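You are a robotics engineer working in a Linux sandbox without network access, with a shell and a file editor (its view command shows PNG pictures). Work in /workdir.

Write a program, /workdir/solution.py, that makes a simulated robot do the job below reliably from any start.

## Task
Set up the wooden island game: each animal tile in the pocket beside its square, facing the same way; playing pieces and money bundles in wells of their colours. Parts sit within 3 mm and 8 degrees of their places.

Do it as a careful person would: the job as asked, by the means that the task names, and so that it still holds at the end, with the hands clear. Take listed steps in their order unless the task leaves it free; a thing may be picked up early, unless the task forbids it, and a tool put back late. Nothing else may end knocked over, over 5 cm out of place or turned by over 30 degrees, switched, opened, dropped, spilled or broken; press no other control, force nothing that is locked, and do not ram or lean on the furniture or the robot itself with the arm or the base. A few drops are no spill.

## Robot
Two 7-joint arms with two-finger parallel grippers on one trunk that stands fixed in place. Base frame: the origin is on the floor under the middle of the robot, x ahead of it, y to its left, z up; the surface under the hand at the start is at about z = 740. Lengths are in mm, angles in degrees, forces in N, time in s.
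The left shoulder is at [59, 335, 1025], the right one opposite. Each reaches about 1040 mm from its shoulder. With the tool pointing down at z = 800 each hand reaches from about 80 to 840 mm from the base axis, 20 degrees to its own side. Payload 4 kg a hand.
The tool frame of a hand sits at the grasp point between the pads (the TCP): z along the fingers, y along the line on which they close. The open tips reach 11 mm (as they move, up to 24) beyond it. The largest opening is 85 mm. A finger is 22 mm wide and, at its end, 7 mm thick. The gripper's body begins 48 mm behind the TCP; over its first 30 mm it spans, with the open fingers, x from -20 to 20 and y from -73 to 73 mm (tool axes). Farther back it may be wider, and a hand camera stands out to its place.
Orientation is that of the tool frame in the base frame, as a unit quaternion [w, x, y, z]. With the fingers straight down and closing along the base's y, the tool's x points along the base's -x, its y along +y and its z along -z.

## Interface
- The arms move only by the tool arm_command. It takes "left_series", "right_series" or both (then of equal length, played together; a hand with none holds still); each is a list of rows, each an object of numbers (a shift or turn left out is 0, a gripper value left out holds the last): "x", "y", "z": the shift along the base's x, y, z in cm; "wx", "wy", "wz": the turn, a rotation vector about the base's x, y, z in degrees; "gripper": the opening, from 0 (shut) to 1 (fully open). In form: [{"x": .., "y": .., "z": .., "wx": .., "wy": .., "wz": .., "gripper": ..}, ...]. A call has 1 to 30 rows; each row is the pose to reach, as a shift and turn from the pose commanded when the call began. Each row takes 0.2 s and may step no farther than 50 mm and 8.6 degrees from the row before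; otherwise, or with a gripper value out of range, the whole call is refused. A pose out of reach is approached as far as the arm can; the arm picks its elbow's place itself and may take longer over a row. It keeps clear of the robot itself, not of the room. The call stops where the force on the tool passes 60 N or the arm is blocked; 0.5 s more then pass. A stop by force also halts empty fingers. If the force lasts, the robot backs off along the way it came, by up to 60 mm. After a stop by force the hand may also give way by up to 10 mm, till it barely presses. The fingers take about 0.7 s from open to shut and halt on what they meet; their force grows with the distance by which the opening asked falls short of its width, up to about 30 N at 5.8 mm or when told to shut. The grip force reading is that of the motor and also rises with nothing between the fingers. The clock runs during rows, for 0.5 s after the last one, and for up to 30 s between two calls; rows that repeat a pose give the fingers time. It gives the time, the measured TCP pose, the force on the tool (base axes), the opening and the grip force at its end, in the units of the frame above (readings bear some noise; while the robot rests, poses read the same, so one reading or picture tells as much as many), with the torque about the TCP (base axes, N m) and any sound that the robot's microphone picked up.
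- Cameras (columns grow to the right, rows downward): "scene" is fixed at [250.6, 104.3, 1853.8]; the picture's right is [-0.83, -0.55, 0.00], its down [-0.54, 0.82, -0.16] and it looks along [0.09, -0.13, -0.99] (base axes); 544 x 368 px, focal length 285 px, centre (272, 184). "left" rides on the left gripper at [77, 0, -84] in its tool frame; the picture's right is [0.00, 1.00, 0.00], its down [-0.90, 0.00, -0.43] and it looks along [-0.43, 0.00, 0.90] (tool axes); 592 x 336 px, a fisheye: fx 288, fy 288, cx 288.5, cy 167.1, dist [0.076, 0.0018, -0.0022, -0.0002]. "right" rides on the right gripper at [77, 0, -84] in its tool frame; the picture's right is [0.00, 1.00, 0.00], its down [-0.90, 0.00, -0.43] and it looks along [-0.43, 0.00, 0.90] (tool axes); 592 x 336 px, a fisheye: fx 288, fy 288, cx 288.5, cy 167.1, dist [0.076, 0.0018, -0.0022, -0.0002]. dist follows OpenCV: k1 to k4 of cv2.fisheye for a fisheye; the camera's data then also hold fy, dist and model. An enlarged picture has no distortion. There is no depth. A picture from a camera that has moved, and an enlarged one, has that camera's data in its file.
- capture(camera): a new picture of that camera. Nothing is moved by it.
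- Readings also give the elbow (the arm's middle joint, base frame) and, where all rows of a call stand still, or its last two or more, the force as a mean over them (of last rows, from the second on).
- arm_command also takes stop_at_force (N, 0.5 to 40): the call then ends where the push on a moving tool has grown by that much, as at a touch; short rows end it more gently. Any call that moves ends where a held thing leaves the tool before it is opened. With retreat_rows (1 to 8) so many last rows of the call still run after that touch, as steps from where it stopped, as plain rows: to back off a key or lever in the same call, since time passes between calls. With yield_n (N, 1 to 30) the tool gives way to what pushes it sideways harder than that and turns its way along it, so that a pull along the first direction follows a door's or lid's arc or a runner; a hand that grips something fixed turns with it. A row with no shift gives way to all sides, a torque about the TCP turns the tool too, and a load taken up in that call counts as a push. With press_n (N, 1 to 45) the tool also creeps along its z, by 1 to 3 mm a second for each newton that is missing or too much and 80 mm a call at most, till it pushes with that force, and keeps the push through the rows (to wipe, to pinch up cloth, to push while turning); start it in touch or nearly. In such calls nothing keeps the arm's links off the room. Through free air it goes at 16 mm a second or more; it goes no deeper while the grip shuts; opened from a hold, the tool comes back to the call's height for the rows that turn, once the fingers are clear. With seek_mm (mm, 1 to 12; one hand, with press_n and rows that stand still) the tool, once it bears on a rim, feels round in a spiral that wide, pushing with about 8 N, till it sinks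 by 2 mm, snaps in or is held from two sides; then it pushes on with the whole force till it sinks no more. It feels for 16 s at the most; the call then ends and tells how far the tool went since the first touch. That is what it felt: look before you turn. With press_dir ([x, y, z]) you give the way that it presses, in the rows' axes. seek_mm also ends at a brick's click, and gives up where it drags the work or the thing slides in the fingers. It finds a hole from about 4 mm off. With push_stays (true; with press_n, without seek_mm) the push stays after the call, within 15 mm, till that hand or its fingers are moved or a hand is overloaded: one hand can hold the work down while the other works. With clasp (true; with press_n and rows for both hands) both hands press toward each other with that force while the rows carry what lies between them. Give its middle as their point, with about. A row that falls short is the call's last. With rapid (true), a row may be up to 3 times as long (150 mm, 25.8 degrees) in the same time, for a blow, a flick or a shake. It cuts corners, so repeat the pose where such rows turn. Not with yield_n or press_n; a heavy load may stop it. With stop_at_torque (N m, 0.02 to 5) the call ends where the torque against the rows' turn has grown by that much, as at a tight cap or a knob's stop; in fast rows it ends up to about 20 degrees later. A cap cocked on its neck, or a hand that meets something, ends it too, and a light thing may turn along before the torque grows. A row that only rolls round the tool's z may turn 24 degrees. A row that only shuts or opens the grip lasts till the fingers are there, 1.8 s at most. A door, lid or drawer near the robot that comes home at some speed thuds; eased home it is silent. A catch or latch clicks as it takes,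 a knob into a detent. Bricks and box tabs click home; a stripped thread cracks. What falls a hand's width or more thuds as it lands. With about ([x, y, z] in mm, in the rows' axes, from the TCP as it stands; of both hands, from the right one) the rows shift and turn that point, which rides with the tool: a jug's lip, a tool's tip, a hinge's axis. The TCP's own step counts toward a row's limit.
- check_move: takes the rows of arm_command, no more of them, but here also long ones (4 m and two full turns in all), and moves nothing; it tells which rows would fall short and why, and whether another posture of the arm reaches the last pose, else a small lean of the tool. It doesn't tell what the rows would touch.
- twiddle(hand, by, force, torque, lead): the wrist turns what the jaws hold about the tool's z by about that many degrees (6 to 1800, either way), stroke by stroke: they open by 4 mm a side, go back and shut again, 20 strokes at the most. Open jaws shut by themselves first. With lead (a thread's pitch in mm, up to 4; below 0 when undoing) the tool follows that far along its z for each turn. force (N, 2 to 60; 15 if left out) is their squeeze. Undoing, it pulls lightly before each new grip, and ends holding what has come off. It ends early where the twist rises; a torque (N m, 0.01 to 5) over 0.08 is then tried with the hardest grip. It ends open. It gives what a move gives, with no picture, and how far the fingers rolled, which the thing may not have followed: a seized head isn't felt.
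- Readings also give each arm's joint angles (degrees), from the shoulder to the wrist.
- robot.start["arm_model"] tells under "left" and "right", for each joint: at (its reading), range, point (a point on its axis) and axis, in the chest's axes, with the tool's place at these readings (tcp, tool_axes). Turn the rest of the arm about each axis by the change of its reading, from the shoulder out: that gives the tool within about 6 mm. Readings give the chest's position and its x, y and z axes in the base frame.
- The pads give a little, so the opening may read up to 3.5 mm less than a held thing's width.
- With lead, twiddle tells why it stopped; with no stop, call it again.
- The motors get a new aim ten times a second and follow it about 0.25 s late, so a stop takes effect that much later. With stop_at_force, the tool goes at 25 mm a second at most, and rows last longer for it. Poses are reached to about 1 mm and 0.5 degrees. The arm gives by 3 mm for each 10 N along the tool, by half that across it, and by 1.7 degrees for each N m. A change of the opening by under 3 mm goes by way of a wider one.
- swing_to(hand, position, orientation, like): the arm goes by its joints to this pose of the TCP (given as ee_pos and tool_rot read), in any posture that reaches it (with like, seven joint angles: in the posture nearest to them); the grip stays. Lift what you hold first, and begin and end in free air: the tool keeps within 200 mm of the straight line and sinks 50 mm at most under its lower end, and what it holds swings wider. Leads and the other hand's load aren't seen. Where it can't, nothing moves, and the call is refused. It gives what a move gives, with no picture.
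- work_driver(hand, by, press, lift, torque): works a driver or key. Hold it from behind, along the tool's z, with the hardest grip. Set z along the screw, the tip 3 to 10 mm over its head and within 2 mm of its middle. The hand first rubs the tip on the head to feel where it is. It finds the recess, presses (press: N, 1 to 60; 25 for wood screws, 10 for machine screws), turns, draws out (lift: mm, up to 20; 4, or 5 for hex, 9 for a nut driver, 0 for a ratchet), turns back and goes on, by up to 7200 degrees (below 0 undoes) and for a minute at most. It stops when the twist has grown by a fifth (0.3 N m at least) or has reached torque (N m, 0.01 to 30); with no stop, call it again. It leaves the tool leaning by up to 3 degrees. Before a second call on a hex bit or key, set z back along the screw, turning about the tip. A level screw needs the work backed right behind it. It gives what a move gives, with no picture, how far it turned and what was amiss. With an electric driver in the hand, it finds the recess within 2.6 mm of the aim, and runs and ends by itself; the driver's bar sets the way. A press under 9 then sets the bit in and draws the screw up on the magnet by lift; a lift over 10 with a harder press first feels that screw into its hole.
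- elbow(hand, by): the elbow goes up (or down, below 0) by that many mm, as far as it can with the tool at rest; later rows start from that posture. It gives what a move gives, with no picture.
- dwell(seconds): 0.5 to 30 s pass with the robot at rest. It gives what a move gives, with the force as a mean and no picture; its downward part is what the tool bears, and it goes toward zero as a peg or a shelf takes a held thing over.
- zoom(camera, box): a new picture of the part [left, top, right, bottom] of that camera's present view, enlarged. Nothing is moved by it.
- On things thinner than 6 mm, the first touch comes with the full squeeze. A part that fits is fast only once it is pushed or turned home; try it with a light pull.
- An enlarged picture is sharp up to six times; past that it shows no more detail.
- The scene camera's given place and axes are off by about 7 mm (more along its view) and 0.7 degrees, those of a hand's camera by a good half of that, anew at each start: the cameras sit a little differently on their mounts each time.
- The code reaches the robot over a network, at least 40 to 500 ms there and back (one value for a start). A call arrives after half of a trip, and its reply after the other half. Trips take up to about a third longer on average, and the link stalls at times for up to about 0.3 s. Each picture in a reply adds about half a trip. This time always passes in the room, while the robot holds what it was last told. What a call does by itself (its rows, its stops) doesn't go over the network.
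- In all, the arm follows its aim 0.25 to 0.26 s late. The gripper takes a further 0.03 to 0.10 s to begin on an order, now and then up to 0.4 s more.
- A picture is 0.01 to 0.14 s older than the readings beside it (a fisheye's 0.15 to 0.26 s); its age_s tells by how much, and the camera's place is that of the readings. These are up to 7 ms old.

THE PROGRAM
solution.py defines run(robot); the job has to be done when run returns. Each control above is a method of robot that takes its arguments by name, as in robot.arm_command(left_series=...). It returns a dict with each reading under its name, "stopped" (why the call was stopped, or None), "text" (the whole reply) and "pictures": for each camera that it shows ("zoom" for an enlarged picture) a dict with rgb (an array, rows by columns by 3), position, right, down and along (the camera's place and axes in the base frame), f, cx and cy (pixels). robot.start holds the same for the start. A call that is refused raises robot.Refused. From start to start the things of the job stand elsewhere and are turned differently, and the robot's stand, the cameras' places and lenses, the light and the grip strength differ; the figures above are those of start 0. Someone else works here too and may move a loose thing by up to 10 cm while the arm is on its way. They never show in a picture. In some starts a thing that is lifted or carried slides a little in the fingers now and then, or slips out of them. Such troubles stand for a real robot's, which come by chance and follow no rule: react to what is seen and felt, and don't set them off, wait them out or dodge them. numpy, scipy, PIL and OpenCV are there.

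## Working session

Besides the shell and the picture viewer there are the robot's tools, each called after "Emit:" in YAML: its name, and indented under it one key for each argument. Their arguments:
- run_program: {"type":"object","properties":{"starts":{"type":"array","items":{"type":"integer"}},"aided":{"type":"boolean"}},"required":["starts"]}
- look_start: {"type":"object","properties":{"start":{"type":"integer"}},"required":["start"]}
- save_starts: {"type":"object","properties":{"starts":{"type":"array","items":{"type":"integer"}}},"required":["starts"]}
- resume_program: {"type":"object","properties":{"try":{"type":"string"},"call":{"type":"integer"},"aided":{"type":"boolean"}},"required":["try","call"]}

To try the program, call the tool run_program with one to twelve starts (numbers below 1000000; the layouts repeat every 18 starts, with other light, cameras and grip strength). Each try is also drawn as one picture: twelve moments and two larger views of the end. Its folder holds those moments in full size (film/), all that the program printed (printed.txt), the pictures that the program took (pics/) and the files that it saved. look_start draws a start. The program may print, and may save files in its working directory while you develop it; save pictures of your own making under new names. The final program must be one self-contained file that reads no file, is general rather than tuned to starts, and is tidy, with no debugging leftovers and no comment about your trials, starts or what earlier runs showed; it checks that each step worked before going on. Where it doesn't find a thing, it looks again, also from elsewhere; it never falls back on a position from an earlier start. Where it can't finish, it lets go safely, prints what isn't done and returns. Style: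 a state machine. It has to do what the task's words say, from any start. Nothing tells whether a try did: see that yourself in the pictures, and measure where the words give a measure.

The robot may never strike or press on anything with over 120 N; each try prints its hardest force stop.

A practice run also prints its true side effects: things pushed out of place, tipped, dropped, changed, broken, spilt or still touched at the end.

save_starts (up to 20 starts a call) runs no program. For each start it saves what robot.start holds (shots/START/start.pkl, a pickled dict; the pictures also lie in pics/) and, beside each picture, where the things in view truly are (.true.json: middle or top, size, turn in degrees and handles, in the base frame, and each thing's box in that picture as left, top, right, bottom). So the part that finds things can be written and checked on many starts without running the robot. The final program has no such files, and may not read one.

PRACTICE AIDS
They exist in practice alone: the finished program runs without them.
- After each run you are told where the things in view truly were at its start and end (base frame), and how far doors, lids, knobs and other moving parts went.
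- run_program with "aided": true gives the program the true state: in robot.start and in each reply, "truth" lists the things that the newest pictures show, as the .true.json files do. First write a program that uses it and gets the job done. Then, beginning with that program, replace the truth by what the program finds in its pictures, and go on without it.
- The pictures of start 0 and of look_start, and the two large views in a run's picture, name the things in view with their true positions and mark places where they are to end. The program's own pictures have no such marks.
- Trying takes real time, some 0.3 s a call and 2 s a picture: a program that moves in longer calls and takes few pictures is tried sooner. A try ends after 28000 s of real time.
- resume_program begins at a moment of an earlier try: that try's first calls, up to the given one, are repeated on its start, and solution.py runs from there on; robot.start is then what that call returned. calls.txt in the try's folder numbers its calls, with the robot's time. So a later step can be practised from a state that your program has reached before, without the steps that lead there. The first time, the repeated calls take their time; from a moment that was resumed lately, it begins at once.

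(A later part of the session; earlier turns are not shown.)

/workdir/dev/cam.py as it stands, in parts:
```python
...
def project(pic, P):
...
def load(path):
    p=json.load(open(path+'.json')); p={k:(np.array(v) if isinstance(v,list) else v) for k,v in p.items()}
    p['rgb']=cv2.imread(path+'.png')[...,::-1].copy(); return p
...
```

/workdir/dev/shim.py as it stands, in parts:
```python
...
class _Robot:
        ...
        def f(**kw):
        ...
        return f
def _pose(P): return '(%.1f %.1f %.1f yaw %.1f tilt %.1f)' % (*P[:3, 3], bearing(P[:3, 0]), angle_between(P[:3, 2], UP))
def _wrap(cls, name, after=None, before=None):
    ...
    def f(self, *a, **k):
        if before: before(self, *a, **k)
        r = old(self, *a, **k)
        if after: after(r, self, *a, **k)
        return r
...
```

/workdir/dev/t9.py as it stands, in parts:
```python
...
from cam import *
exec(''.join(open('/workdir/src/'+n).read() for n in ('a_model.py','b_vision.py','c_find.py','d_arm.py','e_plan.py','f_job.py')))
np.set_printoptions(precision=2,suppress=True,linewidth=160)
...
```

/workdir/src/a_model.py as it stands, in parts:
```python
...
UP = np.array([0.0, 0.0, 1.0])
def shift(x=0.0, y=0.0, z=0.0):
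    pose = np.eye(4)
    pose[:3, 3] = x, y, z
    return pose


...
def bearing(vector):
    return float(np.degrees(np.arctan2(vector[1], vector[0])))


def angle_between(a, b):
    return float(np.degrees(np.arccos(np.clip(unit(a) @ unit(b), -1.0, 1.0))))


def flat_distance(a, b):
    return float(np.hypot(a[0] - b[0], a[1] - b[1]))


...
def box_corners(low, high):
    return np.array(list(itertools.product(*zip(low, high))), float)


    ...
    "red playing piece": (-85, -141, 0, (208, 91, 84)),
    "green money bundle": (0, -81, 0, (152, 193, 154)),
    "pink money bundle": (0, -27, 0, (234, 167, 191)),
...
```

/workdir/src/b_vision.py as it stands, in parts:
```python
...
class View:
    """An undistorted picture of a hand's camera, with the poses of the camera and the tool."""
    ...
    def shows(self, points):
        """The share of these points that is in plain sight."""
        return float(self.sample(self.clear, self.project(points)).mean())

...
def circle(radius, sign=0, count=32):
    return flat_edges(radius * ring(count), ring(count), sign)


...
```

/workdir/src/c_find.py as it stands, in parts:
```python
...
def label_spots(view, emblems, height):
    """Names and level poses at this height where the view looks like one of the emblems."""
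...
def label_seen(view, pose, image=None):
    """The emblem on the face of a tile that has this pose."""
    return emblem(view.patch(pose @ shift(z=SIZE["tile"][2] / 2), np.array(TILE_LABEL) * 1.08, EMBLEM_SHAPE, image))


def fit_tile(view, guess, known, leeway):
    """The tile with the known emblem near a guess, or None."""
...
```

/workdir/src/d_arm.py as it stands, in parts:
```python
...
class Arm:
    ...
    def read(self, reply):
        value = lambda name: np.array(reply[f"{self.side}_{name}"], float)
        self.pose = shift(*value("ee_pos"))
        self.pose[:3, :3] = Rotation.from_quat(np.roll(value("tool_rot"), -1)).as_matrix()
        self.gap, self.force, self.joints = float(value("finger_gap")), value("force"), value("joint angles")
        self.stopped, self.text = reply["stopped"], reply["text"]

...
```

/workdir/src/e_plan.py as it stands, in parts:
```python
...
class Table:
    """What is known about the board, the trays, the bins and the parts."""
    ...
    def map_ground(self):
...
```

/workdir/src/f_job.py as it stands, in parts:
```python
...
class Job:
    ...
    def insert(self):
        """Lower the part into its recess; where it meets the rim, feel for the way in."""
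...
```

```bash
cd /workdir; grep -E "APPROACH|SEARCH|FIND_AGAIN|RECOVER|SEATED|  track|boardfit|seek|stop_at_force': 3|text|REFUSED|CHECK" runs/009_start0/printed.txt | awk '$1>660' | sed -E "s/array//g; s/ +/ /g" | cut -c1-170 | sed -n 1,150p
```

```text
 669.7 track blue whale tile ('(315.5 292.6 755.2 yaw -2.0 tilt 0.3)', ([ 0.67, -1.09, -1.94, 0.72, -0.13, 0.33]), '1.00 1.00', 'err [ 0.49 -0.42 0.23]')
 682.0 track blue whale tile ('(336.9 71.3 778.8 yaw -0.1 tilt 0.3)', ([ 0.03, -0.39, -0.73, -0.11, 0. , 0.01]), '1.00 0.90', 'err [-0.1 -0.68 -1.19]')
 682.0 boardfit (([ 0.28, 0.18, -0.19, -0. , 0. , 0.15]), '0.70', 248)
 685.3 rows 8 True {'stop_at_force': 3} off [-0.02 0.01 1.21] gap 40.1 F [-0.4 -0.9 2.4]
 689.9 boardfit (([ 0.72, 0.2 , -0.37, 0. , -0. , 0.17]), '0.93', 166)
 689.9 track blue whale tile ('(338.1 73.7 757.6 yaw 0.4 tilt 0.0)', ([-0.69, 0.08, 0.21, 0.04, 0.01, 0.19]), '1.00 1.00', 'err [ 0.05 -0.33 -0.38]')
 689.9 SEATED blue whale tile err [ 0.18 -0.23 -0.21]
 689.9 APPROACH orange carp tile try 1 #291 real 856
 713.3 track orange carp tile ('(336.5 -50.9 778.1 yaw -0.1 tilt 0.7)', ([ 0.1 , 0.48, -0.02, -0.63, -0.21, -0.06]), '1.00 0.83', 'err [0.55 0.14 0.14]')
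 713.3 boardfit (([ 0.27, 0.3 , 0.11, 0. , -0. , -0.18]), '0.77', 233)
 717.0 rows 8 False {'stop_at_force': 3} off [ 0.73 -0.39 1.46] gap 39.8 F [ 0.2 -0.2 0.9]
 721.6 boardfit (([ 0.26, -0.02, 0.33, -0. , 0. , -0.15]), '0.86', 139)
 721.6 track orange carp tile ('(339.0 -50.5 758.7 yaw -0.2 tilt 0.1)', ([ 0.76, -0.54, 0.62, -0.04, -0.09, -0.02]), '1.00 1.00', 'err [0.02 0.54 0.74]')
 721.6 SEATED orange carp tile err [-0.82 0.77 -0.21]
 721.6 APPROACH grey heron tile try 1 #311 real 892
 746.5 track grey heron tile ('(462.7 -166.6 778.2 yaw 89.8 tilt 0.2)', ([-0.24, -0.52, -0.19, -0.07, -0.15, -0.02]), '1.00 0.83', 'err [0.66 0.36 0.2 ]')
 746.5 boardfit (([ 0.66, 0.52, 0.31, 0. , -0. , -0.15]), '0.87', 170)
 749.9 rows 8 True {'stop_at_force': 3} off [ 0.44 -0.78 1.41] gap 40.1 F [ 1.5 -0.5 1.7]
 754.7 boardfit (([ 0.73, 0.7 , 0.33, 0. , -0.01, -0.12]), '0.85', 265)
 754.7 track grey heron tile ('(463.8 -165.3 758.5 yaw 89.8 tilt 0.1)', ([-0.75, -0.3 , 0.42, -0.01, 0.07, -0.05]), '1.00 1.00', 'err [ 0.81 -0.28 0.52]')
 754.7 SEATED grey heron tile err [ 0.17 -0.23 -0.21]
 754.7 APPROACH green turtle tile try 1 #330 real 929
 802.6 track green turtle tile ('(338.5 10.2 775.5 yaw 0.2 tilt 0.1)', ([-0.01, -0.8 , -0.53, -0.04, -0.08, 0.14]), '1.00 0.83', 'err [ 0.54 -0.84 -0.54]')
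 802.6 boardfit (([ 0.36, -0.26, -0.25, 0. , -0. , 0.11]), '0.77', 237)
 806.6 rows 8 False {'stop_at_force': 3} off [ 0.13 -0.44 1.43] gap 39.8 F [1. 0.1 1. ]
 811.4 boardfit (([ 0.65, -0.01, -0.33, -0. , 0. , 0.17]), '0.99', 166)
 811.4 track green turtle tile ('(338.8 10.9 757.7 yaw 0.1 tilt 0.1)', ([-0.04, -0.52, 0.28, -0.11, -0. , -0.05]), '1.00 1.00', 'err [ 0.81 -0.11 -0.25]')
 811.4 SEATED green turtle tile err [ 0.18 0.77 -0.21]
 811.4 APPROACH yellow fish tile try 1 #361 real 1000
 838.4 track yellow fish tile ('(588.4 -158.4 778.2 yaw -179.8 tilt 0.2)', ([-0.72, 0.3 , -0.47, -0.06, -0.06, -0.07]), '1.00 0.83', 'err [ 0.36 -0.44 -0.82]')
 838.4 boardfit (([-0.3 , -0.44, -0.26, 0. , -0. , 0.14]), '0.84', 92)
 841.8 rows 8 True {'stop_at_force': 3} off [ 0.59 -0.69 1.15] gap 39.7 F [0.5 0.3 1. ]
 846.4 boardfit (([-0.27, -0.75, -0.3 , -0. , -0. , 0.15]), '0.89', 187)
 846.4 track yellow fish tile ('(588.8 -159.2 757.7 yaw -179.9 tilt 0.1)', ([-0.42, 0.53, 0.18, -0.06, -0.06, -0.01]), '1.00 1.00', 'err [ 0.8 -0.19 -0.32]')
 846.4 SEATED yellow fish tile err [ 0.17 0.76 -0.21]
 846.4 APPROACH red beetle tile try 1 #381 real 1043
 867.7 track red beetle tile ('(587.2 -36.1 776.9 yaw -179.7 tilt 0.1)', ([-0.29, 1.05, -0.69, 0.07, 0.2 , 0.07]), '1.00 0.85', 'err [ 0.24 -0.08 -1.05]')
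 867.7 boardfit (([ 0.18, -0.45, -0.26, 0. , -0. , 0.08]), '0.71', 187)
 871.1 rows 8 True {'stop_at_force': 3} off [-0.1 0.36 1.02] gap 54.1 F [ 0.4 -1.2 2.1]
 875.7 boardfit (([-0.15, -0.37, -0.1 , -0. , -0.01, 0.14]), '0.80', 226)
 875.7 track red beetle tile ('(588.2 -34.1 757.9 yaw -179.7 tilt 0.4)', ([-0.07, -0.21, 0.22, 0.34, -0.1 , 0.14]), '1.00 1.00', 'err [ 0.23 -0.11 -0.07]')
 875.7 SEATED red beetle tile err [ 0.18 -0.24 -0.21]
 875.7 APPROACH pink moth tile try 1 #400 real 1081
 910.6 track pink moth tile ('(338.6 199.6 778.3 yaw -0.1 tilt 0.2)', ([-0.04, 0.24, -0.07, 0. , -0.11, -0.1 ]), '1.00 0.84', 'err [ 0.65 0.58 -0.66]')
 910.6 boardfit (([ 0.18, 0.38, 0.01, -0. , 0. , -0.08]), '0.73', 134)
 913.4 rows 8 False {'stop_at_force': 3} off [0.68 0.8 4.95] gap 39.9 F [-0.4 0.8 1.5]
 930.4 text ['the left tool went since the first touch: [2.9, -1.3, -3.8]']
 930.4 rows 2 True {'press_n': 8, 'press_dir': [0, 0, -1], 'seek_mm': 3} off [ 2.7 -1.8 -4. ] gap 39.9 F [-0.1 0.2 8.6]
 935.5 boardfit (([-2.37, -0.57, -0.03, -0. , -0. , -0.38]), '0.63', 70)
 935.5 track pink moth tile ('(342.0 197.7 758.1 yaw -0.9 tilt 0.1)', ([ 4.96, -0.27, 0.36, -0.07, -0.05, -0.48]), '1.00 1.00', 'err [-0.04 0.73 0.12]')
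 935.5 NOT SEATED pink moth tile err [-3.81 0.77 -0.21]
 935.5 APPROACH pink moth tile try 2 #427 real 1156
 946.0 boardfit (([-1.64, -0.79, 0.03, 0. , -0. , -0.51]), '0.56', 118)
 946.0 track pink moth tile ('(341.8 197.5 758.2 yaw -0.9 tilt 0.1)', ([ 3.64, -0.53, 0.37, 0.11, -0.03, -0.35]), '1.00 1.00', 'err [-0.22 0.54 0.19]')
 946.0 NOT SEATED pink moth tile err [-3.81 0.77 -0.21]
 956.2 track pink moth tile ('(338.3 197.7 777.5 yaw 0.1 tilt 0.1)', ([ 0.22, 0.17, 0.03, -0.13, 0.08, -0.04]), '1.00 0.70', 'err [ 0.29 -0.25 -0.5 ]')
 956.2 boardfit (([-1.33, -0.83, 0.22, 0. , -0. , -0.52]), '0.62', 106)
 959.0 rows 8 False {'stop_at_force': 3} off [-0.18 -0.55 4.79] gap 53.7 F [ 0.2 0.4 -0.2]
 976.1 text ['the left tool went since the first touch: [8.6, -3.8, -3.8]']
 976.1 rows 2 False {'press_n': 8, 'press_dir': [0, 0, -1], 'seek_mm': 3} off [ 8.7 -3.6 -3.7] gap 53.7 F [2.1 5.1 7.7]
 981.3 boardfit None
 981.3 track pink moth tile ('(346.6 193.6 758.2 yaw -0.9 tilt 0.0)', ([ 8.38, -4.19, 0.45, 0.04, -0.03, -0.92]), '1.00 1.00', 'err [ 0.57 -0.42 0.24]')
 981.3 NOT SEATED pink moth tile err [-7.81 3.77 -0.21]
 981.3 APPROACH pink moth tile try 3 #447 real 1214
 985.7 boardfit None
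 985.7 track pink moth tile ('(346.5 193.8 758.2 yaw -0.9 tilt 0.1)', ([ 8.27, -3.97, 0.45, 0.13, 0.02, -0.9 ]), '1.00 1.00', 'err [ 0.46 -0.19 0.23]')
 985.7 NOT SEATED pink moth tile err [-7.81 3.77 -0.21]
 995.7 track pink moth tile ('(334.6 193.8 774.7 yaw -0.8 tilt 0.8)', ([ 0.01, -0.17, 0.1 , 0.63, -0.07, -0.35]), '1.00 0.73', 'err [-0.42 -0.24 -0.27]')
 995.7 boardfit None
 998.4 rows 8 False {'stop_at_force': 3} off [ 0.3 -0.09 5.54] gap 54.0 F [-0.1 -0.5 0.1]
1015.4 text ['the left tool went since the first touch: [3.2, 0.5, -0.2]']
1015.4 rows 2 True {'press_n': 8, 'press_dir': [0, 0, -1], 'seek_mm': 3} off [ 3.1 0.4 -0.4] gap 54.0 F [-2. 2.8 8.9]
1020.4 boardfit None
1020.4 track pink moth tile ('(342.0 198.2 762.3 yaw 0.5 tilt 0.2)', ([3.79, 0.42, 4.56, 0.1 , 0.11, 0.52]), '1.00 1.00', 'err [-0.02 0.19 0.34]')
1020.4 NOT SEATED pink moth tile err [-3.81 -0.23 -4.21]
1020.4 APPROACH pink moth tile try 4 #465 real 1264
1024.8 boardfit None
1024.8 track pink moth tile ('(342.0 198.1 762.3 yaw 0.5 tilt 0.2)', ([ 3.82, 0.34, 4.5 , 0.15, -0.12, 0.5 ]), '1.00 1.00', 'err [0.01 0.11 0.28]')
1024.8 NOT SEATED pink moth tile err [-3.81 -0.23 -4.21]
1034.8 track pink moth tile ('(341.5 197.2 775.6 yaw -0.8 tilt 0.9)', ([ 0.5 , -0.24, -0.05, 0.76, 0.06, -0.86]), '1.00 0.85', 'err [ 0.48 0.15 -0.36]')
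1034.8 boardfit None
1037.6 rows 8 False {'stop_at_force': 3} off [0.87 0.19 5.45] gap 53.8 F [-0.5 -0.3 0. ]
1054.8 text ['the left tool went since the first touch: [1.5, 2.9, -1.1]']
1054.8 rows 2 True {'press_n': 8, 'press_dir': [0, 0, -1], 'seek_mm': 3} off [ 1.5 3. -1.4] gap 53.8 F [-2.3 1.8 8.5]
1060.1 boardfit None
1060.1 track pink moth tile ('(340.3 200.6 762.3 yaw -0.5 tilt 0.1)', ([ 2.09, 2.84, 4.47, 0.08, 0.05, -0.46]), '1.00 1.00', 'err [ 0.29 -0.38 0.26]')
1060.1 NOT SEATED pink moth tile err [-1.81 -3.23 -4.21]
1060.1 APPROACH brown snail tile try 1 #483 real 1313
1078.7 track brown snail tile ('(586.1 90.6 777.0 yaw 179.4 tilt 0.2)', ([-0.25, -0.03, -0.36, -0.29, -0.12, -0.38]), '1.00 0.78', 'err [0.15 0.63 0.05]')
1078.7 boardfit None
1081.6 rows 8 False {'stop_at_force': 3} off [-0.49 0.33 5.86] gap 53.9 F [-0.2 0.9 1. ]
1098.7 text ['the left tool went since the first touch: [0.1, -4.4, -0.2]']
1098.7 rows 2 True {'press_n': 8, 'press_dir': [0, 0, -1], 'seek_mm': 3} off [ 0.6 -4.6 -0.5] gap 53.9 F [2.5 0.6 6.7]
1103.8 boardfit None
1103.8 track brown snail tile ('(588.0 85.2 762.4 yaw 179.4 tilt 0.2)', ([ 0.24, 4.55, 4.65, -0.2 , -0.01, -0.58]), '1.00 1.00', 'err [-0.05 0.21 0.44]')
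1103.8 NOT SEATED brown snail tile err [ 0.19 4.76 -4.21]
1103.8 APPROACH brown snail tile try 2 #503 real 1368
1108.1 boardfit None
1108.1 track brown snail tile ('(588.0 85.3 762.6 yaw 179.4 tilt 0.4)', ([ 0.21, 4.48, 4.84, -0.37, 0.02, -0.58]), '1.00 1.00', 'err [-0.03 0.27 0.63]')
1108.1 NOT SEATED brown snail tile err [ 0.19 4.76 -4.21]
1108.1 track brown snail tile ('(588.0 85.3 762.6 yaw 179.4 tilt 0.4)', ([ 0.44, 0.1 , 0.48, -0.72, -0.33, 0.19]), '1.00 1.00', 'err [-0.03 0.27 0.63]')
1120.5 track brown snail tile ('(586.6 85.8 772.2 yaw 179.4 tilt 0.6)', ([-0.33, 0.41, -0.04, -0.05, 0.37, -0.56]), '1.00 0.85', 'err [ 0.56 -0.17 0.19]')
1120.5 boardfit None
1123.3 rows 8 False {'stop_at_force': 3} off [ 0.23 -0.45 5.8 ] gap 54.2 F [-0.7 0. 0.7]
1140.4 text ['the left tool went since the first touch: [0.3, -4.4, -0.5]']
1140.4 rows 2 True {'press_n': 8, 'press_dir': [0, 0, -1], 'seek_mm': 3} off [ 0.3 -5. -0.7] gap 54.2 F [0.5 1.9 8.3]
1145.7 boardfit None
1145.7 track brown snail tile ('(587.6 84.4 762.4 yaw -179.7 tilt 0.1)', ([ 0.6 , 5.36, 4.62, -0.15, 0.02, 0.29]), '1.00 1.00', 'err [0.58 0.39 0.41]')
1145.7 NOT SEATED brown snail tile err [ 1.19 5.76 -4.21]
1145.7 APPROACH brown snail tile try 3 #522 real 1424
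1149.7 boardfit None
1149.7 track brown snail tile ('(588.0 84.4 762.7 yaw -179.7 tilt 0.2)', ([ 0.18, 5.33, 4.94, -0.21, -0.1 , 0.3 ]), '1.00 1.00', 'err [1. 0.43 0.73]')
1149.7 NOT SEATED brown snail tile err [ 1.19 5.76 -4.21]
1149.7 track brown snail tile ('(588.0 84.4 762.7 yaw -179.7 tilt 0.2)', ([ 0.77, -0.13, 0.84, -0.27, -0.29, 1.1 ]), '1.00 1.00', 'err [1. 0.43 0.72]')
1159.7 track brown snail tile ('(584.9 84.9 770.1 yaw -179.7 tilt 0.7)', ([-0.34, -0.51, -0.72, -0.82, 0.05, -0.05]), '1.00 0.85', 'err [-0.11 -0.1 0.1 ]')
1159.7 boardfit None
1162.2 rows 8 False {'stop_at_force': 3} off [0.04 0.13 5.71] gap 54.1 F [-0.4 1.3 0.5]
1179.4 text ['the left tool went since the first touch: [-0.3, -4.1, -0.7]']
1179.4 rows 2 True {'press_n': 8, 'press_dir': [0, 0, -1], 'seek_mm': 3} off [ 0. -4.6 -1. ] gap 54.1 F [-0.6 1.2 7.5]
1184.4 boardfit None
1184.4 track brown snail tile ('(588.0 85.1 762.6 yaw 179.4 tilt 0.2)', ([ 0.14, 4.69, 4.78, -0.21, 0.05, -0.6 ]), '1.00 1.00', 'err [0.05 0.06 0.57]')
1184.4 NOT SEATED brown snail tile err [ 0.19 4.76 -4.21]
1184.4 APPROACH brown snail tile try 4 #540 real 1480
1188.7 boardfit None
1188.7 track brown snail tile ('(588.1 85.1 762.7 yaw 179.4 tilt 0.4)', ([ 0.04, 4.7 , 4.88, -0.36, -0.01, -0.58]), '1.00 1.00', 'err [0.15 0.05 0.67]')
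1188.7 NOT SEATED brown snail tile err [ 0.19 4.76 -4.21]
1188.7 track brown snail tile ('(588.1 85.1 762.7 yaw 179.4 tilt 0.4)', ([ 0.17, 0.25, 1.17, -0.3 , -0.31, 0.04]), '1.00 1.00', 'err [0.15 0.06 0.67]')
1199.5 track brown snail tile ('(585.5 85.0 771.9 yaw 179.2 tilt 0.9)', ([-0.55, -0.25, -0.48, -0.44, -0.42, -0.34]), '1.00 0.84', 'err [ 0.49 0.02 -0.11]')
1199.5 boardfit None
1202.4 rows 8 False {'stop_at_force': 3} off [1.06 0.01 5.41] gap 54.1 F [ 1. -0.5 -0.1]
1219.5 text ['the left tool went since the first touch: [-0.4, -4.2, -0.4]']
1219.5 rows 2 True {'press_n': 8, 'press_dir': [0, 0, -1], 'seek_mm': 3} off [-1. -4.1 -0.5] gap 54.1 F [2.2 0.9 6.7]
1224.8 boardfit None
1224.8 track brown snail tile ('(587.6 85.6 762.5 yaw 179.1 tilt 0.2)', ([ 0.62, 4.18, 4.68, -0.17, 0.01, -0.87]), '1.00 1.00', 'err [ 0.56 -0.42 0.47]')
1224.8 NOT SEATED brown snail tile err [ 1.19 3.76 -4.21]
1224.8 SEARCH teal starfish tile try 5 #558 real 1538
1303.9 APPROACH teal starfish tile try 5 #585 real 1643
1334.9 track teal starfish tile ('(588.2 -96.2 776.6 yaw 179.6 tilt 0.2)', ([-0.04, -0.42, -0.61, 0.15, 0.03, -0.04]), '1.00 0.84', 'err [ 0.2 0.8 -0.4]')
1334.9 boardfit None
1337.8 rows 8 False {'stop_at_force': 3} off [0.03 0.3 5.52] gap 40.0 F [-0.8 0.2 0.7]
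1355.0 text ['the left tool went since the first touch: [0.4, -3.9, -0.4]']
1355.0 rows 2 True {'press_n': 8, 'press_dir': [0, 0, -1], 'seek_mm': 3} off [ 1. -4.2 -0.6] gap 40.0 F [2.9 0.4 6.7]
1360.0 boardfit None
1360.0 track teal starfish tile ('(589.3 -100.4 762.4 yaw 179.6 tilt 0.1)', ([-1.12, 4.18, 4.61, 0.13, 0.04, -0.37]), '1.00 1.00', 'err [0.29 0.58 0.39]')
1360.0 NOT SEATED teal starfish tile err [-0.83 4.76 -4.21]
1360.0 APPROACH red playing piece try 1 #605 real 1707
1421.4 track red playing piece ('(376.1 -122.5 791.3 yaw -0.0 tilt 1.4)', ([-0.5 , -0.19, -1.08, 1.29, 0.42, -0.03]), '0.76 0.35', 'err [-0.87 0.51 -1.69]')
1421.4 boardfit None
1424.5 rows 8 False {'stop_at_force': 3} off [-0.37 0.22 3.8 ] gap 18.2 F [ 0.3 -0.3 0.1]
1439.3 text ['the right tool went since the first touch: [0.8, -5.4, -3.5]']
```

```bash
cd /workdir; grep -E "APPROACH|SEARCH|FIND_AGAIN|RECOVER|SEATED|  track|boardfit|seek|stop_at_force': 3|text|REFUSED|CHECK" runs/009_start0/printed.txt | awk '$1>1421' | grep -v "boardfit None"| grep -v "press_n" | sed -E "s/array//g; s/ +/ /g; s/playing piece/pawn/; s/money bundle/bundle/; s/\{'stop_at_force': 3\}//" | cut -c1-150 | sed -n 1,120p
```

```text
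1421.4 track red pawn ('(376.1 -122.5 791.3 yaw -0.0 tilt 1.4)', ([-0.5 , -0.19, -1.08, 1.29, 0.42, -0.03]), '0.76 0.35', 'err [-0.87 0.51 -1.69]')
1424.5 rows 8 False  off [-0.37 0.22 3.8 ] gap 18.2 F [ 0.3 -0.3 0.1]
1439.3 text ['the right tool went since the first touch: [0.8, -5.4, -3.5]']
1444.3 NOT SEATED red pawn err [-23.83 8.77 7.79]
1444.3 APPROACH red pawn try 2 #641 real 1842
1444.3 FIND_AGAIN red pawn try 4 #641 real 1842
1465.3 SEARCH red pawn try 4 #650 real 1873
1617.3 APPROACH blue pawn try 1 #700 real 2089
1648.9 track blue pawn ('(335.6 -164.6 791.5 yaw 0.0 tilt 2.1)', ([ 0.61, 0.21, 0.27, 0.98, 1.84, -0.01]), '0.76 0.32', 'err [ 0.56 0.35 -0.54]')
1651.8 rows 8 False  off [0.24 0.24 5.32] gap 17.6 F [-0.2 0.8 0.6]
1669.0 text ['the left tool went since the first touch: [3.1, -1.8, -3.2]']
1674.6 boardfit (([ 5.41, -5.06, 0.08, -0. , -0. , -0.93]), '0.94', 114)
1674.6 SEATED blue pawn err [-2.83 3.78 -0.21]
1674.6 APPROACH brown snail tile try 5 #723 real 2181
1684.9 track brown snail tile ('(585.9 86.2 762.6 yaw 179.0 tilt 0.3)', ([ 2.27, 3.56, 4.85, -0.25, 0.11, -1. ]), '1.00 1.00', 'err [-0.09 0.2 0.64]')
1684.9 NOT SEATED brown snail tile err [ 2.19 3.76 -4.21]
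1684.9 track brown snail tile ('(585.9 86.2 762.6 yaw 179.0 tilt 0.3)', ([-0.05, -1.65, -1.3 , -1.22, -0.25, -0.11]), '1.00 1.00', 'err [-0.09 0.19 0.
1696.0 track brown snail tile ('(588.0 89.3 778.7 yaw 179.9 tilt 0.2)', ([-0.51, 0.23, -0.46, 0.01, -0.11, -0.09]), '1.00 0.84', 'err [-0.01 0.28 -0.3
1698.9 rows 8 False  off [ 0.5 -0.76 5.3 ] gap 53.8 F [0.1 1.1 0.4]
1716.1 text ['the left tool went since the first touch: [0.1, -4.3, -0.4]']
1721.8 track brown snail tile ('(588.6 85.0 762.4 yaw 179.4 tilt 0.2)', ([-0.38, 4.81, 4.66, -0.18, -0.05, -0.62]), '1.00 1.00', 'err [ 0.57 -0.05 0.4
1721.8 NOT SEATED brown snail tile err [ 0.19 4.76 -4.21]
1721.8 APPROACH green pawn try 1 #743 real 2269
1740.6 track green pawn None
1743.7 rows 8 False  off [ 0.03 -0.14 5.11] gap 17.8 F [ 0.4 -0.2 0. ]
1760.8 text ['the left tool went since the first touch: [0.9, -0.9, -3.8]']
1766.5 boardfit (([ 3.58, -4.25, 0.09, -0. , -0. , -1.14]), '0.91', 147)
1766.5 SEATED green pawn err [-0.83 1.78 -0.21]
1766.5 APPROACH pink moth tile try 5 #763 real 2352
1775.1 track pink moth tile ('(338.0 202.1 762.2 yaw -0.8 tilt 0.2)', ([-0.2 , 4.32, 4.38, 0.16, -0.12, -0.82]), '1.00 1.00', 'err [-0. 0.09 0.17]')
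1775.1 NOT SEATED pink moth tile err [ 0.19 -4.23 -4.21]
1785.5 track pink moth tile ('(339.7 197.8 777.6 yaw 0.4 tilt 0.7)', ([ 0.2 , -0.52, 0.42, 0.44, 0.34, 0.31]), '1.00 0.70', 'err [ 0.7 -0.22 -0.4 ]')
1788.1 rows 8 False  off [ 0.09 -0.09 5.63] gap 54.0 F [0.1 0.4 0.4]
1805.1 text ['the left tool went since the first touch: [3.5, 0.6, -0.6]']
1810.2 track pink moth tile ('(342.1 198.4 762.2 yaw 0.0 tilt 0.1)', ([ 3.94, 0.63, 4.37, 0.04, -0.04, 0.05]), '1.00 1.00', 'err [0.13 0.4 0.16]')
1810.2 NOT SEATED pink moth tile err [-3.81 -0.23 -4.21]
1810.2 APPROACH yellow pawn try 1 #783 real 2428
1833.7 track yellow pawn ('(377.8 -164.1 792.8 yaw -0.0 tilt 1.2)', ([-0.9 , 0.09, -0.07, -0.22, 1.12, -0. ]), '0.87 0.31', 'err [-0.23 -0.09 -1.18]')
1833.7 boardfit (([ 3.68, -4.12, 0.09, -0. , -0. , -1.1 ]), '0.73', 114)
1837.1 rows 8 True  off [-0.54 0.04 1.03] gap 17.7 F [-0.8 -0.6 1.1]
1842.1 boardfit (([ 3.97, -4.04, 0.09, -0. , 0. , -1.25]), '0.85', 130)
1842.1 SEATED yellow pawn err [ 0.17 2.77 -0.21]
1842.1 APPROACH teal starfish tile try 6 #802 real 2467
1856.5 track teal starfish tile ('(586.2 -100.0 762.1 yaw 179.8 tilt 0.1)', ([ 2.01, 3.74, 4.28, 0.1 , 0.06, -0.24]), '1.00 1.00', 'err [0.16 0.02 0.0
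1856.5 NOT SEATED teal starfish tile err [ 2.17 3.76 -4.21]
1856.5 track teal starfish tile ('(586.2 -100.0 762.1 yaw 179.8 tilt 0.1)', ([ 3.26, -0.2 , 0.4 , -0.15, -0.46, 0.14]), '1.00 1.00', 'err [0.16 0.02 0
1868.1 track teal starfish tile ('(588.8 -96.1 776.8 yaw -179.2 tilt 0.4)', ([-0.28, -0.3 , -0.36, -0.36, -0.44, 1.01]), '1.00 0.82', 'err [-0.22 -0.0
1871.1 rows 8 False  off [0.36 0.35 4.53] gap 54.7 F [ 0.2 -0.1 0.9]
1877.9 text ['the right tool went since the first touch: [-6.4, 5.8, -0.6]']
1883.4 track teal starfish tile ('(582.2 -90.0 762.1 yaw 179.6 tilt 0.1)', ([ 5.96, -6.28, 4.31, -0.06, 0.01, -0.38]), '1.00 1.00', 'err [0.21 0.04 0.
1883.4 NOT SEATED teal starfish tile err [ 6.17 -6.24 -4.21]
1883.4 APPROACH green bundle try 1 #823 real 2530
1908.5 track green bundle ('(464.9 -61.3 780.0 yaw 0.9 tilt 1.6)', ([ 0.44, -1.11, 0.39, 1.54, -0.48, 0.74]), '0.81 0.67', '')
1912.2 rows 8 False  off [-0.07 -0.45 4.99] gap 72.0 F [-0.4 -0.3 0. ]
1925.1 text ['the right tool went since the first touch: [2.7, -5.4, -3.1]']
1929.7 track green bundle None
1929.7 NOT SEATED green bundle 
1929.7 APPROACH green bundle try 2 #844 real 2619
1939.4 track green bundle ('(465.4 -66.2 757.7 yaw -0.5 tilt 1.5)', ([ 2.19, -4.93, -1.58, 1.19, 0.95, -0.53]), '0.85 1.00', '')
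1939.4 NOT SEATED green bundle 
1939.4 track green bundle None
1939.4 FIND_AGAIN green bundle try 2 #849 real 2634
1962.1 SEARCH green bundle try 2 #858 real 2664
2086.8 SEARCH green bundle try 4 #906 real 2836
2212.4 APPROACH purple bundle try 1 #952 real 3013
2234.8 track purple bundle ('(463.3 44.4 779.7 yaw 0.1 tilt 0.3)', ([ 0.93, -0.71, 0.63, -0.01, -0.34, -0.02]), '0.87 0.78', '')
2237.9 rows 8 False  off [ 0.57 -0.3 4.51] gap 35.9 F [ 0.4 -0.5 -0.2]
2244.8 text ['the right tool went since the first touch: [-1.9, -3.2, -0.4]']
2249.4 boardfit (([ 0.04, -2.15, -0.1 , 0. , 0. , -0.29]), '0.77', 349)
2249.4 track purple bundle ('(462.6 44.4 758.1 yaw -0.4 tilt 1.7)', ([-0.77, -0.25, -1.08, 1.46, 0.81, -0.13]), '0.78 1.00', '')
2249.4 SEATED purple bundle 
2249.4 APPROACH brown snail tile try 6 #972 real 3081
2265.3 boardfit (([-0.24, -1.11, -0.05, -0. , -0. , -0.55]), '0.71', 181)
2265.3 track brown snail tile ('(584.3 87.3 760.9 yaw 177.9 tilt 4.7)', ([ 4.33, 0.22, 3.14, -0.21, -4.67, -1.53]), '1.00 1.00', 'err [ 0.28 0.26 -0.1
2265.3 NOT SEATED brown snail tile err [ 4.19 2.76 -3.21]
2265.3 track brown snail tile ('(584.3 87.3 760.9 yaw 178.0 tilt 4.7)', ([ 4.13, -2.9 , -1.89, 0.38, -0.2 , 0.2 ]), '1.00 1.00', 'err [ 0.28 0.26 -0.1
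2275.8 track brown snail tile ('(590.1 90.3 778.1 yaw 179.3 tilt 0.2)', ([-0.32, -0.09, -0.29, 0.14, -0.12, -0.42]), '1.00 0.77', 'err [0.07 0.35 0.12
2275.8 boardfit (([-0.2 , -1.08, 0.44, 0.01, 0. , -0.64]), '0.67', 137)
2279.2 rows 8 True  off [-0.02 0.1 1.2 ] gap 54.0 F [-0.3 0.9 2. ]
2283.7 boardfit (([-0.05, -1.09, 0.17, 0. , 0. , -0.57]), '0.74', 84)
2283.7 track brown snail tile ('(588.9 87.2 758.5 yaw 179.4 tilt 0.2)', ([-0.12, 0.21, 0.57, -0.2 , -0.02, -0.01]), '1.00 1.00', 'err [0.95 0.21 0.52]
2283.7 SEATED brown snail tile err [ 0.19 2.76 -0.21]
2283.7 APPROACH blue bundle try 1 #992 real 3132
2307.2 track blue bundle ('(462.8 102.0 780.7 yaw -0.4 tilt 1.8)', ([ 0.23, -0.12, 0.79, -1.64, -0.34, -0.49]), '0.94 0.68', '')
2307.2 boardfit (([-0.19, -1.78, 0.26, 0. , 0. , -0.58]), '0.70', 271)
2311.2 rows 8 False  off [-0.09 -0.95 1.63] gap 71.8 F [-0.3 0.2 0.3]
2315.8 boardfit (([ 0.16, -1.38, 0.2 , 0. , 0. , -0.53]), '0.75', 263)
2315.8 track blue bundle ('(464.0 99.1 759.1 yaw 0.1 tilt 0.4)', ([-0.15, -0.23, -0.39, 0.34, 0.15, 0.6 ]), '0.88 1.00', '')
2315.8 SEATED blue bundle 
2315.8 APPROACH pink moth tile try 6 #1011 real 3181
2322.7 boardfit (([ 0.27, -1.63, -0.04, -0. , 0. , -0.47]), '0.81', 158)
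2322.7 track pink moth tile ('(337.2 199.9 762.2 yaw 0.5 tilt 0.2)', ([-2.75, 2.74, 4.47, 0.11, -0.13, 0.95]), '1.00 1.00', 'err [ 0.2 -0.07 0.21]')
2322.7 NOT SEATED pink moth tile err [ 1.19 -2.23 -4.21]
2331.6 track pink moth tile ('(337.4 196.8 778.1 yaw -0.2 tilt 0.4)', ([ 0.13, 0.24, -0.15, 0.06, -0.21, -0.23]), '1.00 0.74', 'err [ 0.35 -0.22 0.06]
2331.6 boardfit (([ 0.42, -1.54, 0.18, 0. , 0. , -0.44]), '0.85', 142)
2335.1 rows 8 False  off [-0.54 -0.1 1.28] gap 54.1 F [-0.6 0.5 1.2]
2339.7 boardfit (([ 0.4 , -1.7 , 0. , 0. , -0. , -0.55]), '0.79', 84)
2339.7 track pink moth tile ('(339.9 196.8 758.3 yaw 0.0 tilt 0.1)', ([-0.41, -0.51, 0.5 , 0.12, -0.06, 0.56]), '1.00 1.00', 'err [-0.09 -0.23 0.29]')
2339.7 SEATED pink moth tile err [-1.81 0.77 -0.21]
2339.7 APPROACH pink bundle try 1 #1030 real 3216
2359.0 track pink bundle ('(462.4 -8.0 781.3 yaw -0.1 tilt 1.3)', ([ 0.52, 0.36, 0.46, -1.21, -0.08, 0.05]), '0.96 0.67', '')
2359.0 boardfit (([ 0.34, -1.49, 0.27, 0.01, 0. , -0.54]), '0.64', 294)
2363.1 rows 8 False  off [0.63 0.54 1.32] gap 71.9 F [-1. 0.4 0.4]
2367.6 boardfit (([ 0.25, -1.25, 0.21, 0.02, -0. , -0.58]), '0.68', 314)
2367.6 track pink bundle ('(462.4 -10.9 763.2 yaw -1.1 tilt 2.8)', ([-0.76, -2.4 , 3.74, -2.74, -0.7 , -0.5 ]), '0.69 1.00', '')
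2367.6 NOT SEATED pink bundle 
2367.6 APPROACH pink bundle try 2 #1049 real 3259
2382.0 boardfit (([-0.25, -2.34, -0.27, -0.01, 0.01, -0.26]), '0.73', 512)
2382.0 track pink bundle None
2382.0 NOT SEATED pink bundle 
2382.0 track pink bundle None
2382.0 FIND_AGAIN pink bundle try 2 #1055 real 3278
2407.6 SEARCH pink bundle try 2 #1064 real 3313
2568.6 SEARCH pink bundle try 4 #1120 real 3521
2693.8 APPROACH red pawn try 6 #1166 real 3723
2709.7 track red pawn None
2709.7 FIND_AGAIN red pawn try 6 #1170 real 3747
2733.9 SEARCH red pawn try 6 #1179 real 3773
2858.7 APPROACH teal starfish tile try 7 #1229 real 3969
2870.3 boardfit (([-0.25, -2.54, -0.06, -0. , -0. , -0.31]), '0.83', 258)
```

```bash
cd /workdir; cat dev/cam.py; cat > dev/lg.py <<'EOF'
import sys, pickle, subprocess, os, types
import numpy as np, cv2
np.set_printoptions(precision=2, suppress=True, linewidth=200)
src = ''.join(open('/workdir/src/'+f).read() for f in sorted(os.listdir('/workdir/src')) if f.endswith('.py'))
open('/tmp/prog.py','w').write(src)
sys.path.insert(0,'/tmp')
from prog import *
import prog
class Log:
    def __init__(s, run):
        import glob
        s.dir = glob.glob('/workdir/runs/%03d_*' % run)[0] if isinstance(run,int) else run
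        s.d = pickle.load(open(s.dir+'/log.pkl','rb')); s.recs = s.d['views']
    def view(s, i):
        r = s.recs[i]; g = r['given']
        pic = dict(right=g[:3,0], down=g[:3,1], along=g[:3,2], position=g[:3,3], rgb=cv2.imdecode(r['jpg'],1), f=r['f'], cx=r['centre'][0]+.5, cy=r['centre'][1]+.5)
        v = View(pic, r['tool'], r['gap'], *s.d['cal'][r['side']]); v.rec = r
        return v
    def table(s, i=None):
        t = Table.__new__(Table); vars(t).update(s.d['table'])
        if i is not None:
            t.parts = dict(s.recs[i]['parts'])
            if s.recs[i].get('board') is not None: t.board = s.recs[i]['board']
        t.ground = t.map_ground()
        return t
def P(P): return '(%.1f %.1f %.1f yaw %.1f tilt %.1f)' % (*P[:3, 3], bearing(P[:3, 0]), angle_between(P[:3, 2], UP))
def img(v, label=None):
    im = np.ascontiguousarray(np.uint8(np.clip(v.rgb,0,255))[..., ::-1])
    if label is not None: cv2.putText(im, str(label), (8,26), 0, 0.8, (0,0,0), 4); cv2.putText(im, str(label), (8,26), 0, 0.8, (255,255,255), 2)
    return im
def dots(im, v, pts, c=(0,0,255), r=1):
    for p in v.project(pts): cv2.circle(im, tuple(np.int32(p*16).tolist()), r*16, c, -1, cv2.LINE_AA, 4)
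    return im
def sheet(ims, path, cols=3, w=None):
    if w: ims = [cv2.resize(i, (w, int(i.shape[0]*w/i.shape[1])), interpolation=cv2.INTER_AREA) for i in ims]
    H = max(i.shape[0] for i in ims); W = max(i.shape[1] for i in ims)
    out = np.zeros((H*((len(ims)+cols-1)//cols), W*cols, 3), np.uint8)
    for k,i in enumerate(ims): out[k//cols*H:k//cols*H+i.shape[0], k%cols*W:k%cols*W+i.shape[1]] = i
    cv2.imwrite(path, out)
EOF
grep -E "   view |ALIGN|RELEASE" runs/009_start0/printed.txt | grep -A1 -E "ALIGN|RELEASE" | grep -v "^--" | paste - - | awk '{printf "%s %s %s %s v%s; ", $2,$3,$4,$5, $13}' | sed 's/ALIGN/A/g; s/RELEASE/R/g; s/playing //g; s/money //g; s/ tile//g' | fold -w 200
```

```text
import numpy as np, cv2, pickle, json
def project(pic, P):
    P=np.asarray(P,float)
    d=P-np.asarray(pic['position'])
    x=d@np.asarray(pic['right']); y=d@np.asarray(pic['down']); z=d@np.asarray(pic['along'])
    if pic.get('model')=='fisheye':
        r=np.hypot(x,y)+1e-9; th=np.arctan2(r,z); k=pic['dist']; t2=th*th
        td=th*(1+t2*(k[0]+t2*(k[1]+t2*(k[2]+t2*k[3]))))
        return np.stack([pic['cx']+pic['f']*td*x/r, pic['cy']+pic['fy']*td*y/r],-1)
    return np.stack([pic['cx']+pic['f']*x/z, pic['cy']+pic['f']*y/z],-1)
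def ortho(pic,x0,x1,y0,y1,z,s):
    # rows: x growing downward ; columns: y growing right
    X,Y=np.meshgrid(np.arange(x0,x1,1/s),np.arange(y0,y1,1/s),indexing='ij')
    uv=project(pic,np.stack([X,Y,np.full_like(X,z)],-1)).astype(np.float32)
    return cv2.remap(pic['rgb'],uv[...,0],uv[...,1],cv2.INTER_CUBIC)
def load(path):
    p=json.load(open(path+'.json')); p={k:(np.array(v) if isinstance(v,list) else v) for k,v in p.items()}
    p['rgb']=cv2.imread(path+'.png')[...,::-1].copy(); return p
def start(i): return pickle.load(open(f'/workdir/shots/{i}/start.pkl','rb'))
def save(n,im): cv2.imwrite(n,np.ascontiguousarray(im[...,::-1]))
def sheet(ims,n,name,scale=1,labels=None):
    ims=[cv2.resize(i,None,fx=scale,fy=scale,interpolation=cv2.INTER_AREA) if scale!=1 else i.copy() for i in ims]
    h=max(i.shape[0] for i in ims); w=max(i.shape[1] for i in ims)
    out=np.zeros((h*((len(ims)+n-1)//n),w*n,3),np.uint8)
    for k,i in enumerate(ims):
        if i.ndim==2: i=np.dstack([i]*3)
        i=np.ascontiguousarray(i)
        if labels is not None: cv2.putText(i,str(labels[k]),(4,16),0,0.5,(255,255,0),1,cv2.LINE_AA)
        out[k//n*h:k//n*h+i.shape[0],k%n*w:k%n*w+i.shape[1]]=i
    save(name,out)
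A black hen v45; R black hen v46; A beige crab v50; R beige crab v51; A beige crab v55; R beige crab v56; A beige crab v59; R beige crab v60; A purple squid v62; R purple squid v63; A blue whale v65; 
R blue whale v66; A orange carp v68; R orange carp v69; A grey heron v71; R grey heron v72; A green turtle v76; R green turtle v77; A yellow fish v79; R yellow fish v80; A red beetle v82; R red beetle
 v83; A pink moth v86; R pink moth v87; A pink moth v89; R pink moth v90; A pink moth v92; R pink moth v93; A pink moth v95; R pink moth v96; A brown snail v98; R brown snail v99; A brown snail v101; 
R brown snail v102; A brown snail v104; R brown snail v105; A brown snail v107; R brown snail v108; A teal starfish v118; R teal starfish v119; A red piece v124; R red piece v125; A blue piece v145; R
 blue piece v146; A brown snail v148; R brown snail v149; A green piece v151; R green piece v152; A pink moth v154; R pink moth v155; A yellow piece v157; R yellow piece v158; A teal starfish v160; R 
teal starfish v161; A green bundle v163; R green bundle v164; A purple bundle v199; R purple bundle v200; A brown snail v202; R brown snail v203; A blue bundle v205; R blue bundle v206; A pink moth v2
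08; R pink moth v209; A pink bundle v211; R pink bundle v212; A teal starfish v265; R teal starfish v266; 
```

```bash
cd /workdir; mkdir -p pics; cat > /tmp/a.py <<'EOF'
sys_path=__import__('sys').path.insert(0,'/workdir/dev')
from lg import *
L=Log(9)
ids=[50,124,125,151,163,164,211,212,213]
sheet([img(L.view(i),i) for i in ids],'pics/s1.png',3,w=520)
EOF
python3 /tmp/a.py
```

```text
(no output)
```

View /workdir/pics/s1.png

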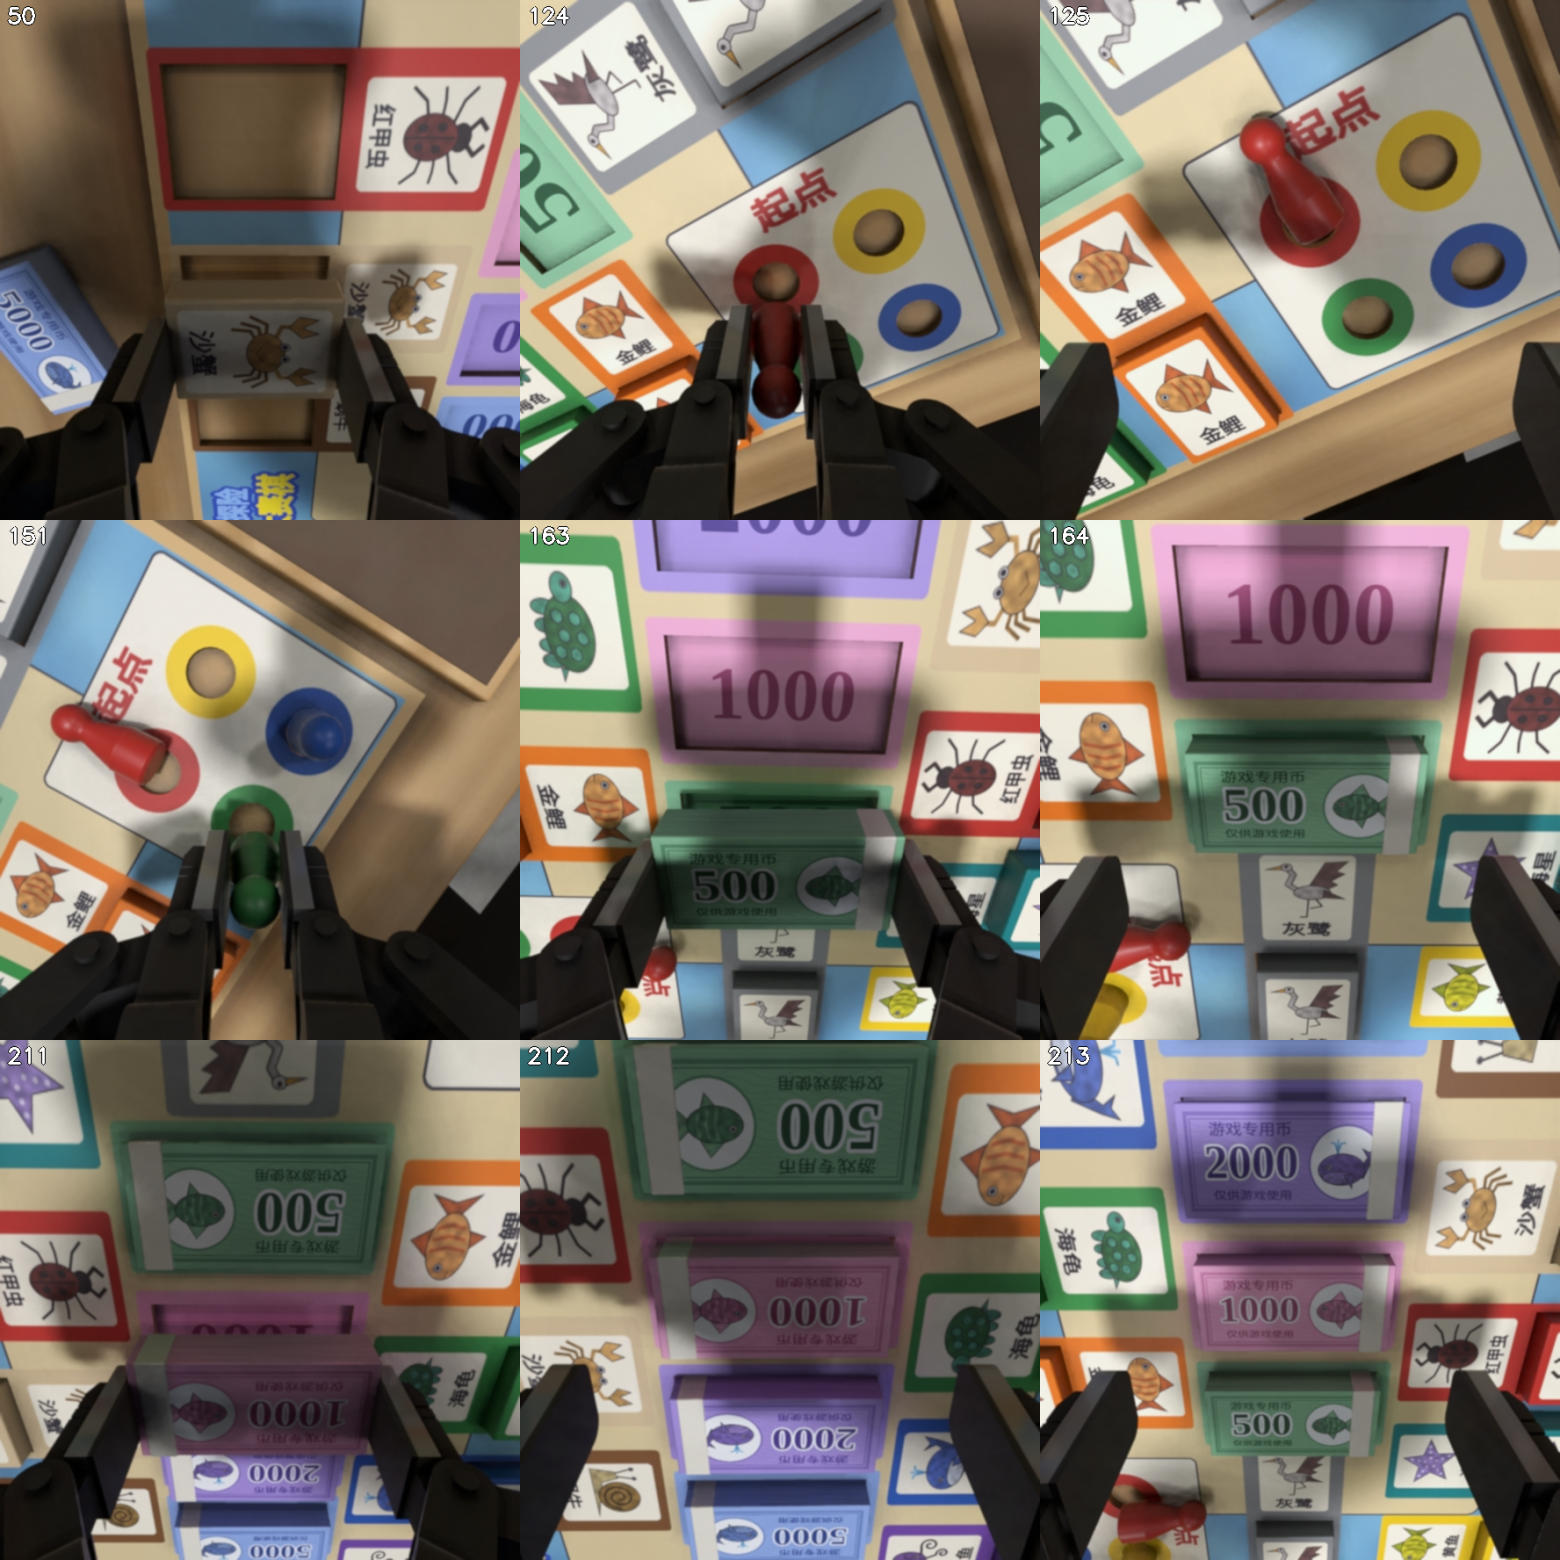

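```bash
cd /workdir; cat > /tmp/a.py <<'EOF'
sys_path=__import__('sys').path.insert(0,'/workdir/dev')
from lg import *
L=Log(9); T=L.table()
tr=L.recs[20]['truth']; n='teal starfish tile'
print(tr[n])
ims=[]
for name,e in T.emblems.items():
    e=e.reshape(40,30,3); ims.append(cv2.resize(np.uint8(np.clip(128+e*3000,0,255))[::-1,::-1,::-1].copy(),None,fx=4,fy=4,interpolation=cv2.INTER_NEAREST))
c=np.array(tr[n]['centre'],float)
for i in range(0,44):
    v=L.view(i)
    if v.shows(c+box_corners((-25,-25,6),(25,25,7)))>0.99:
        sp=[(a,s) for a,s in label_spots(v,T.emblems,T.level+19) ]
        near=[(k,a,P(s)) for k,(a,s) in enumerate(sp) if flat_distance(s[:3,3],c)<20]
        out=[]
        for k,a,_ in near:
            fit=fit_tile(v,sp[k][1]@shift(z=-6.5),T.emblems[a],(9,9,9,15,15,15))
            out.append(fit and (P(fit.pose),fit.support,label_seen(v,fit.pose)@T.emblems[a]))
        print(i,len(sp),near,out)
        p=np.int32(v.project(c)); im=img(v)[max(p[1]-80,0):p[1]+80,max(p[0]-60,0):p[0]+60]; ims.append(im)
sheet(ims,'pics/s1.png',12)
EOF
python3 /tmp/a.py
```

```text
{'name': 'teal starfish tile', 'centre': [326.0, 406.0, 755.0], 'size': [40.0, 54.0, 13.0], 'yaw': 24.0, 'tilt': 0, 'foot_top_z': [749.0, 762.0]}
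4 6 [] []
27 7 [] []
31 5 [] []
```

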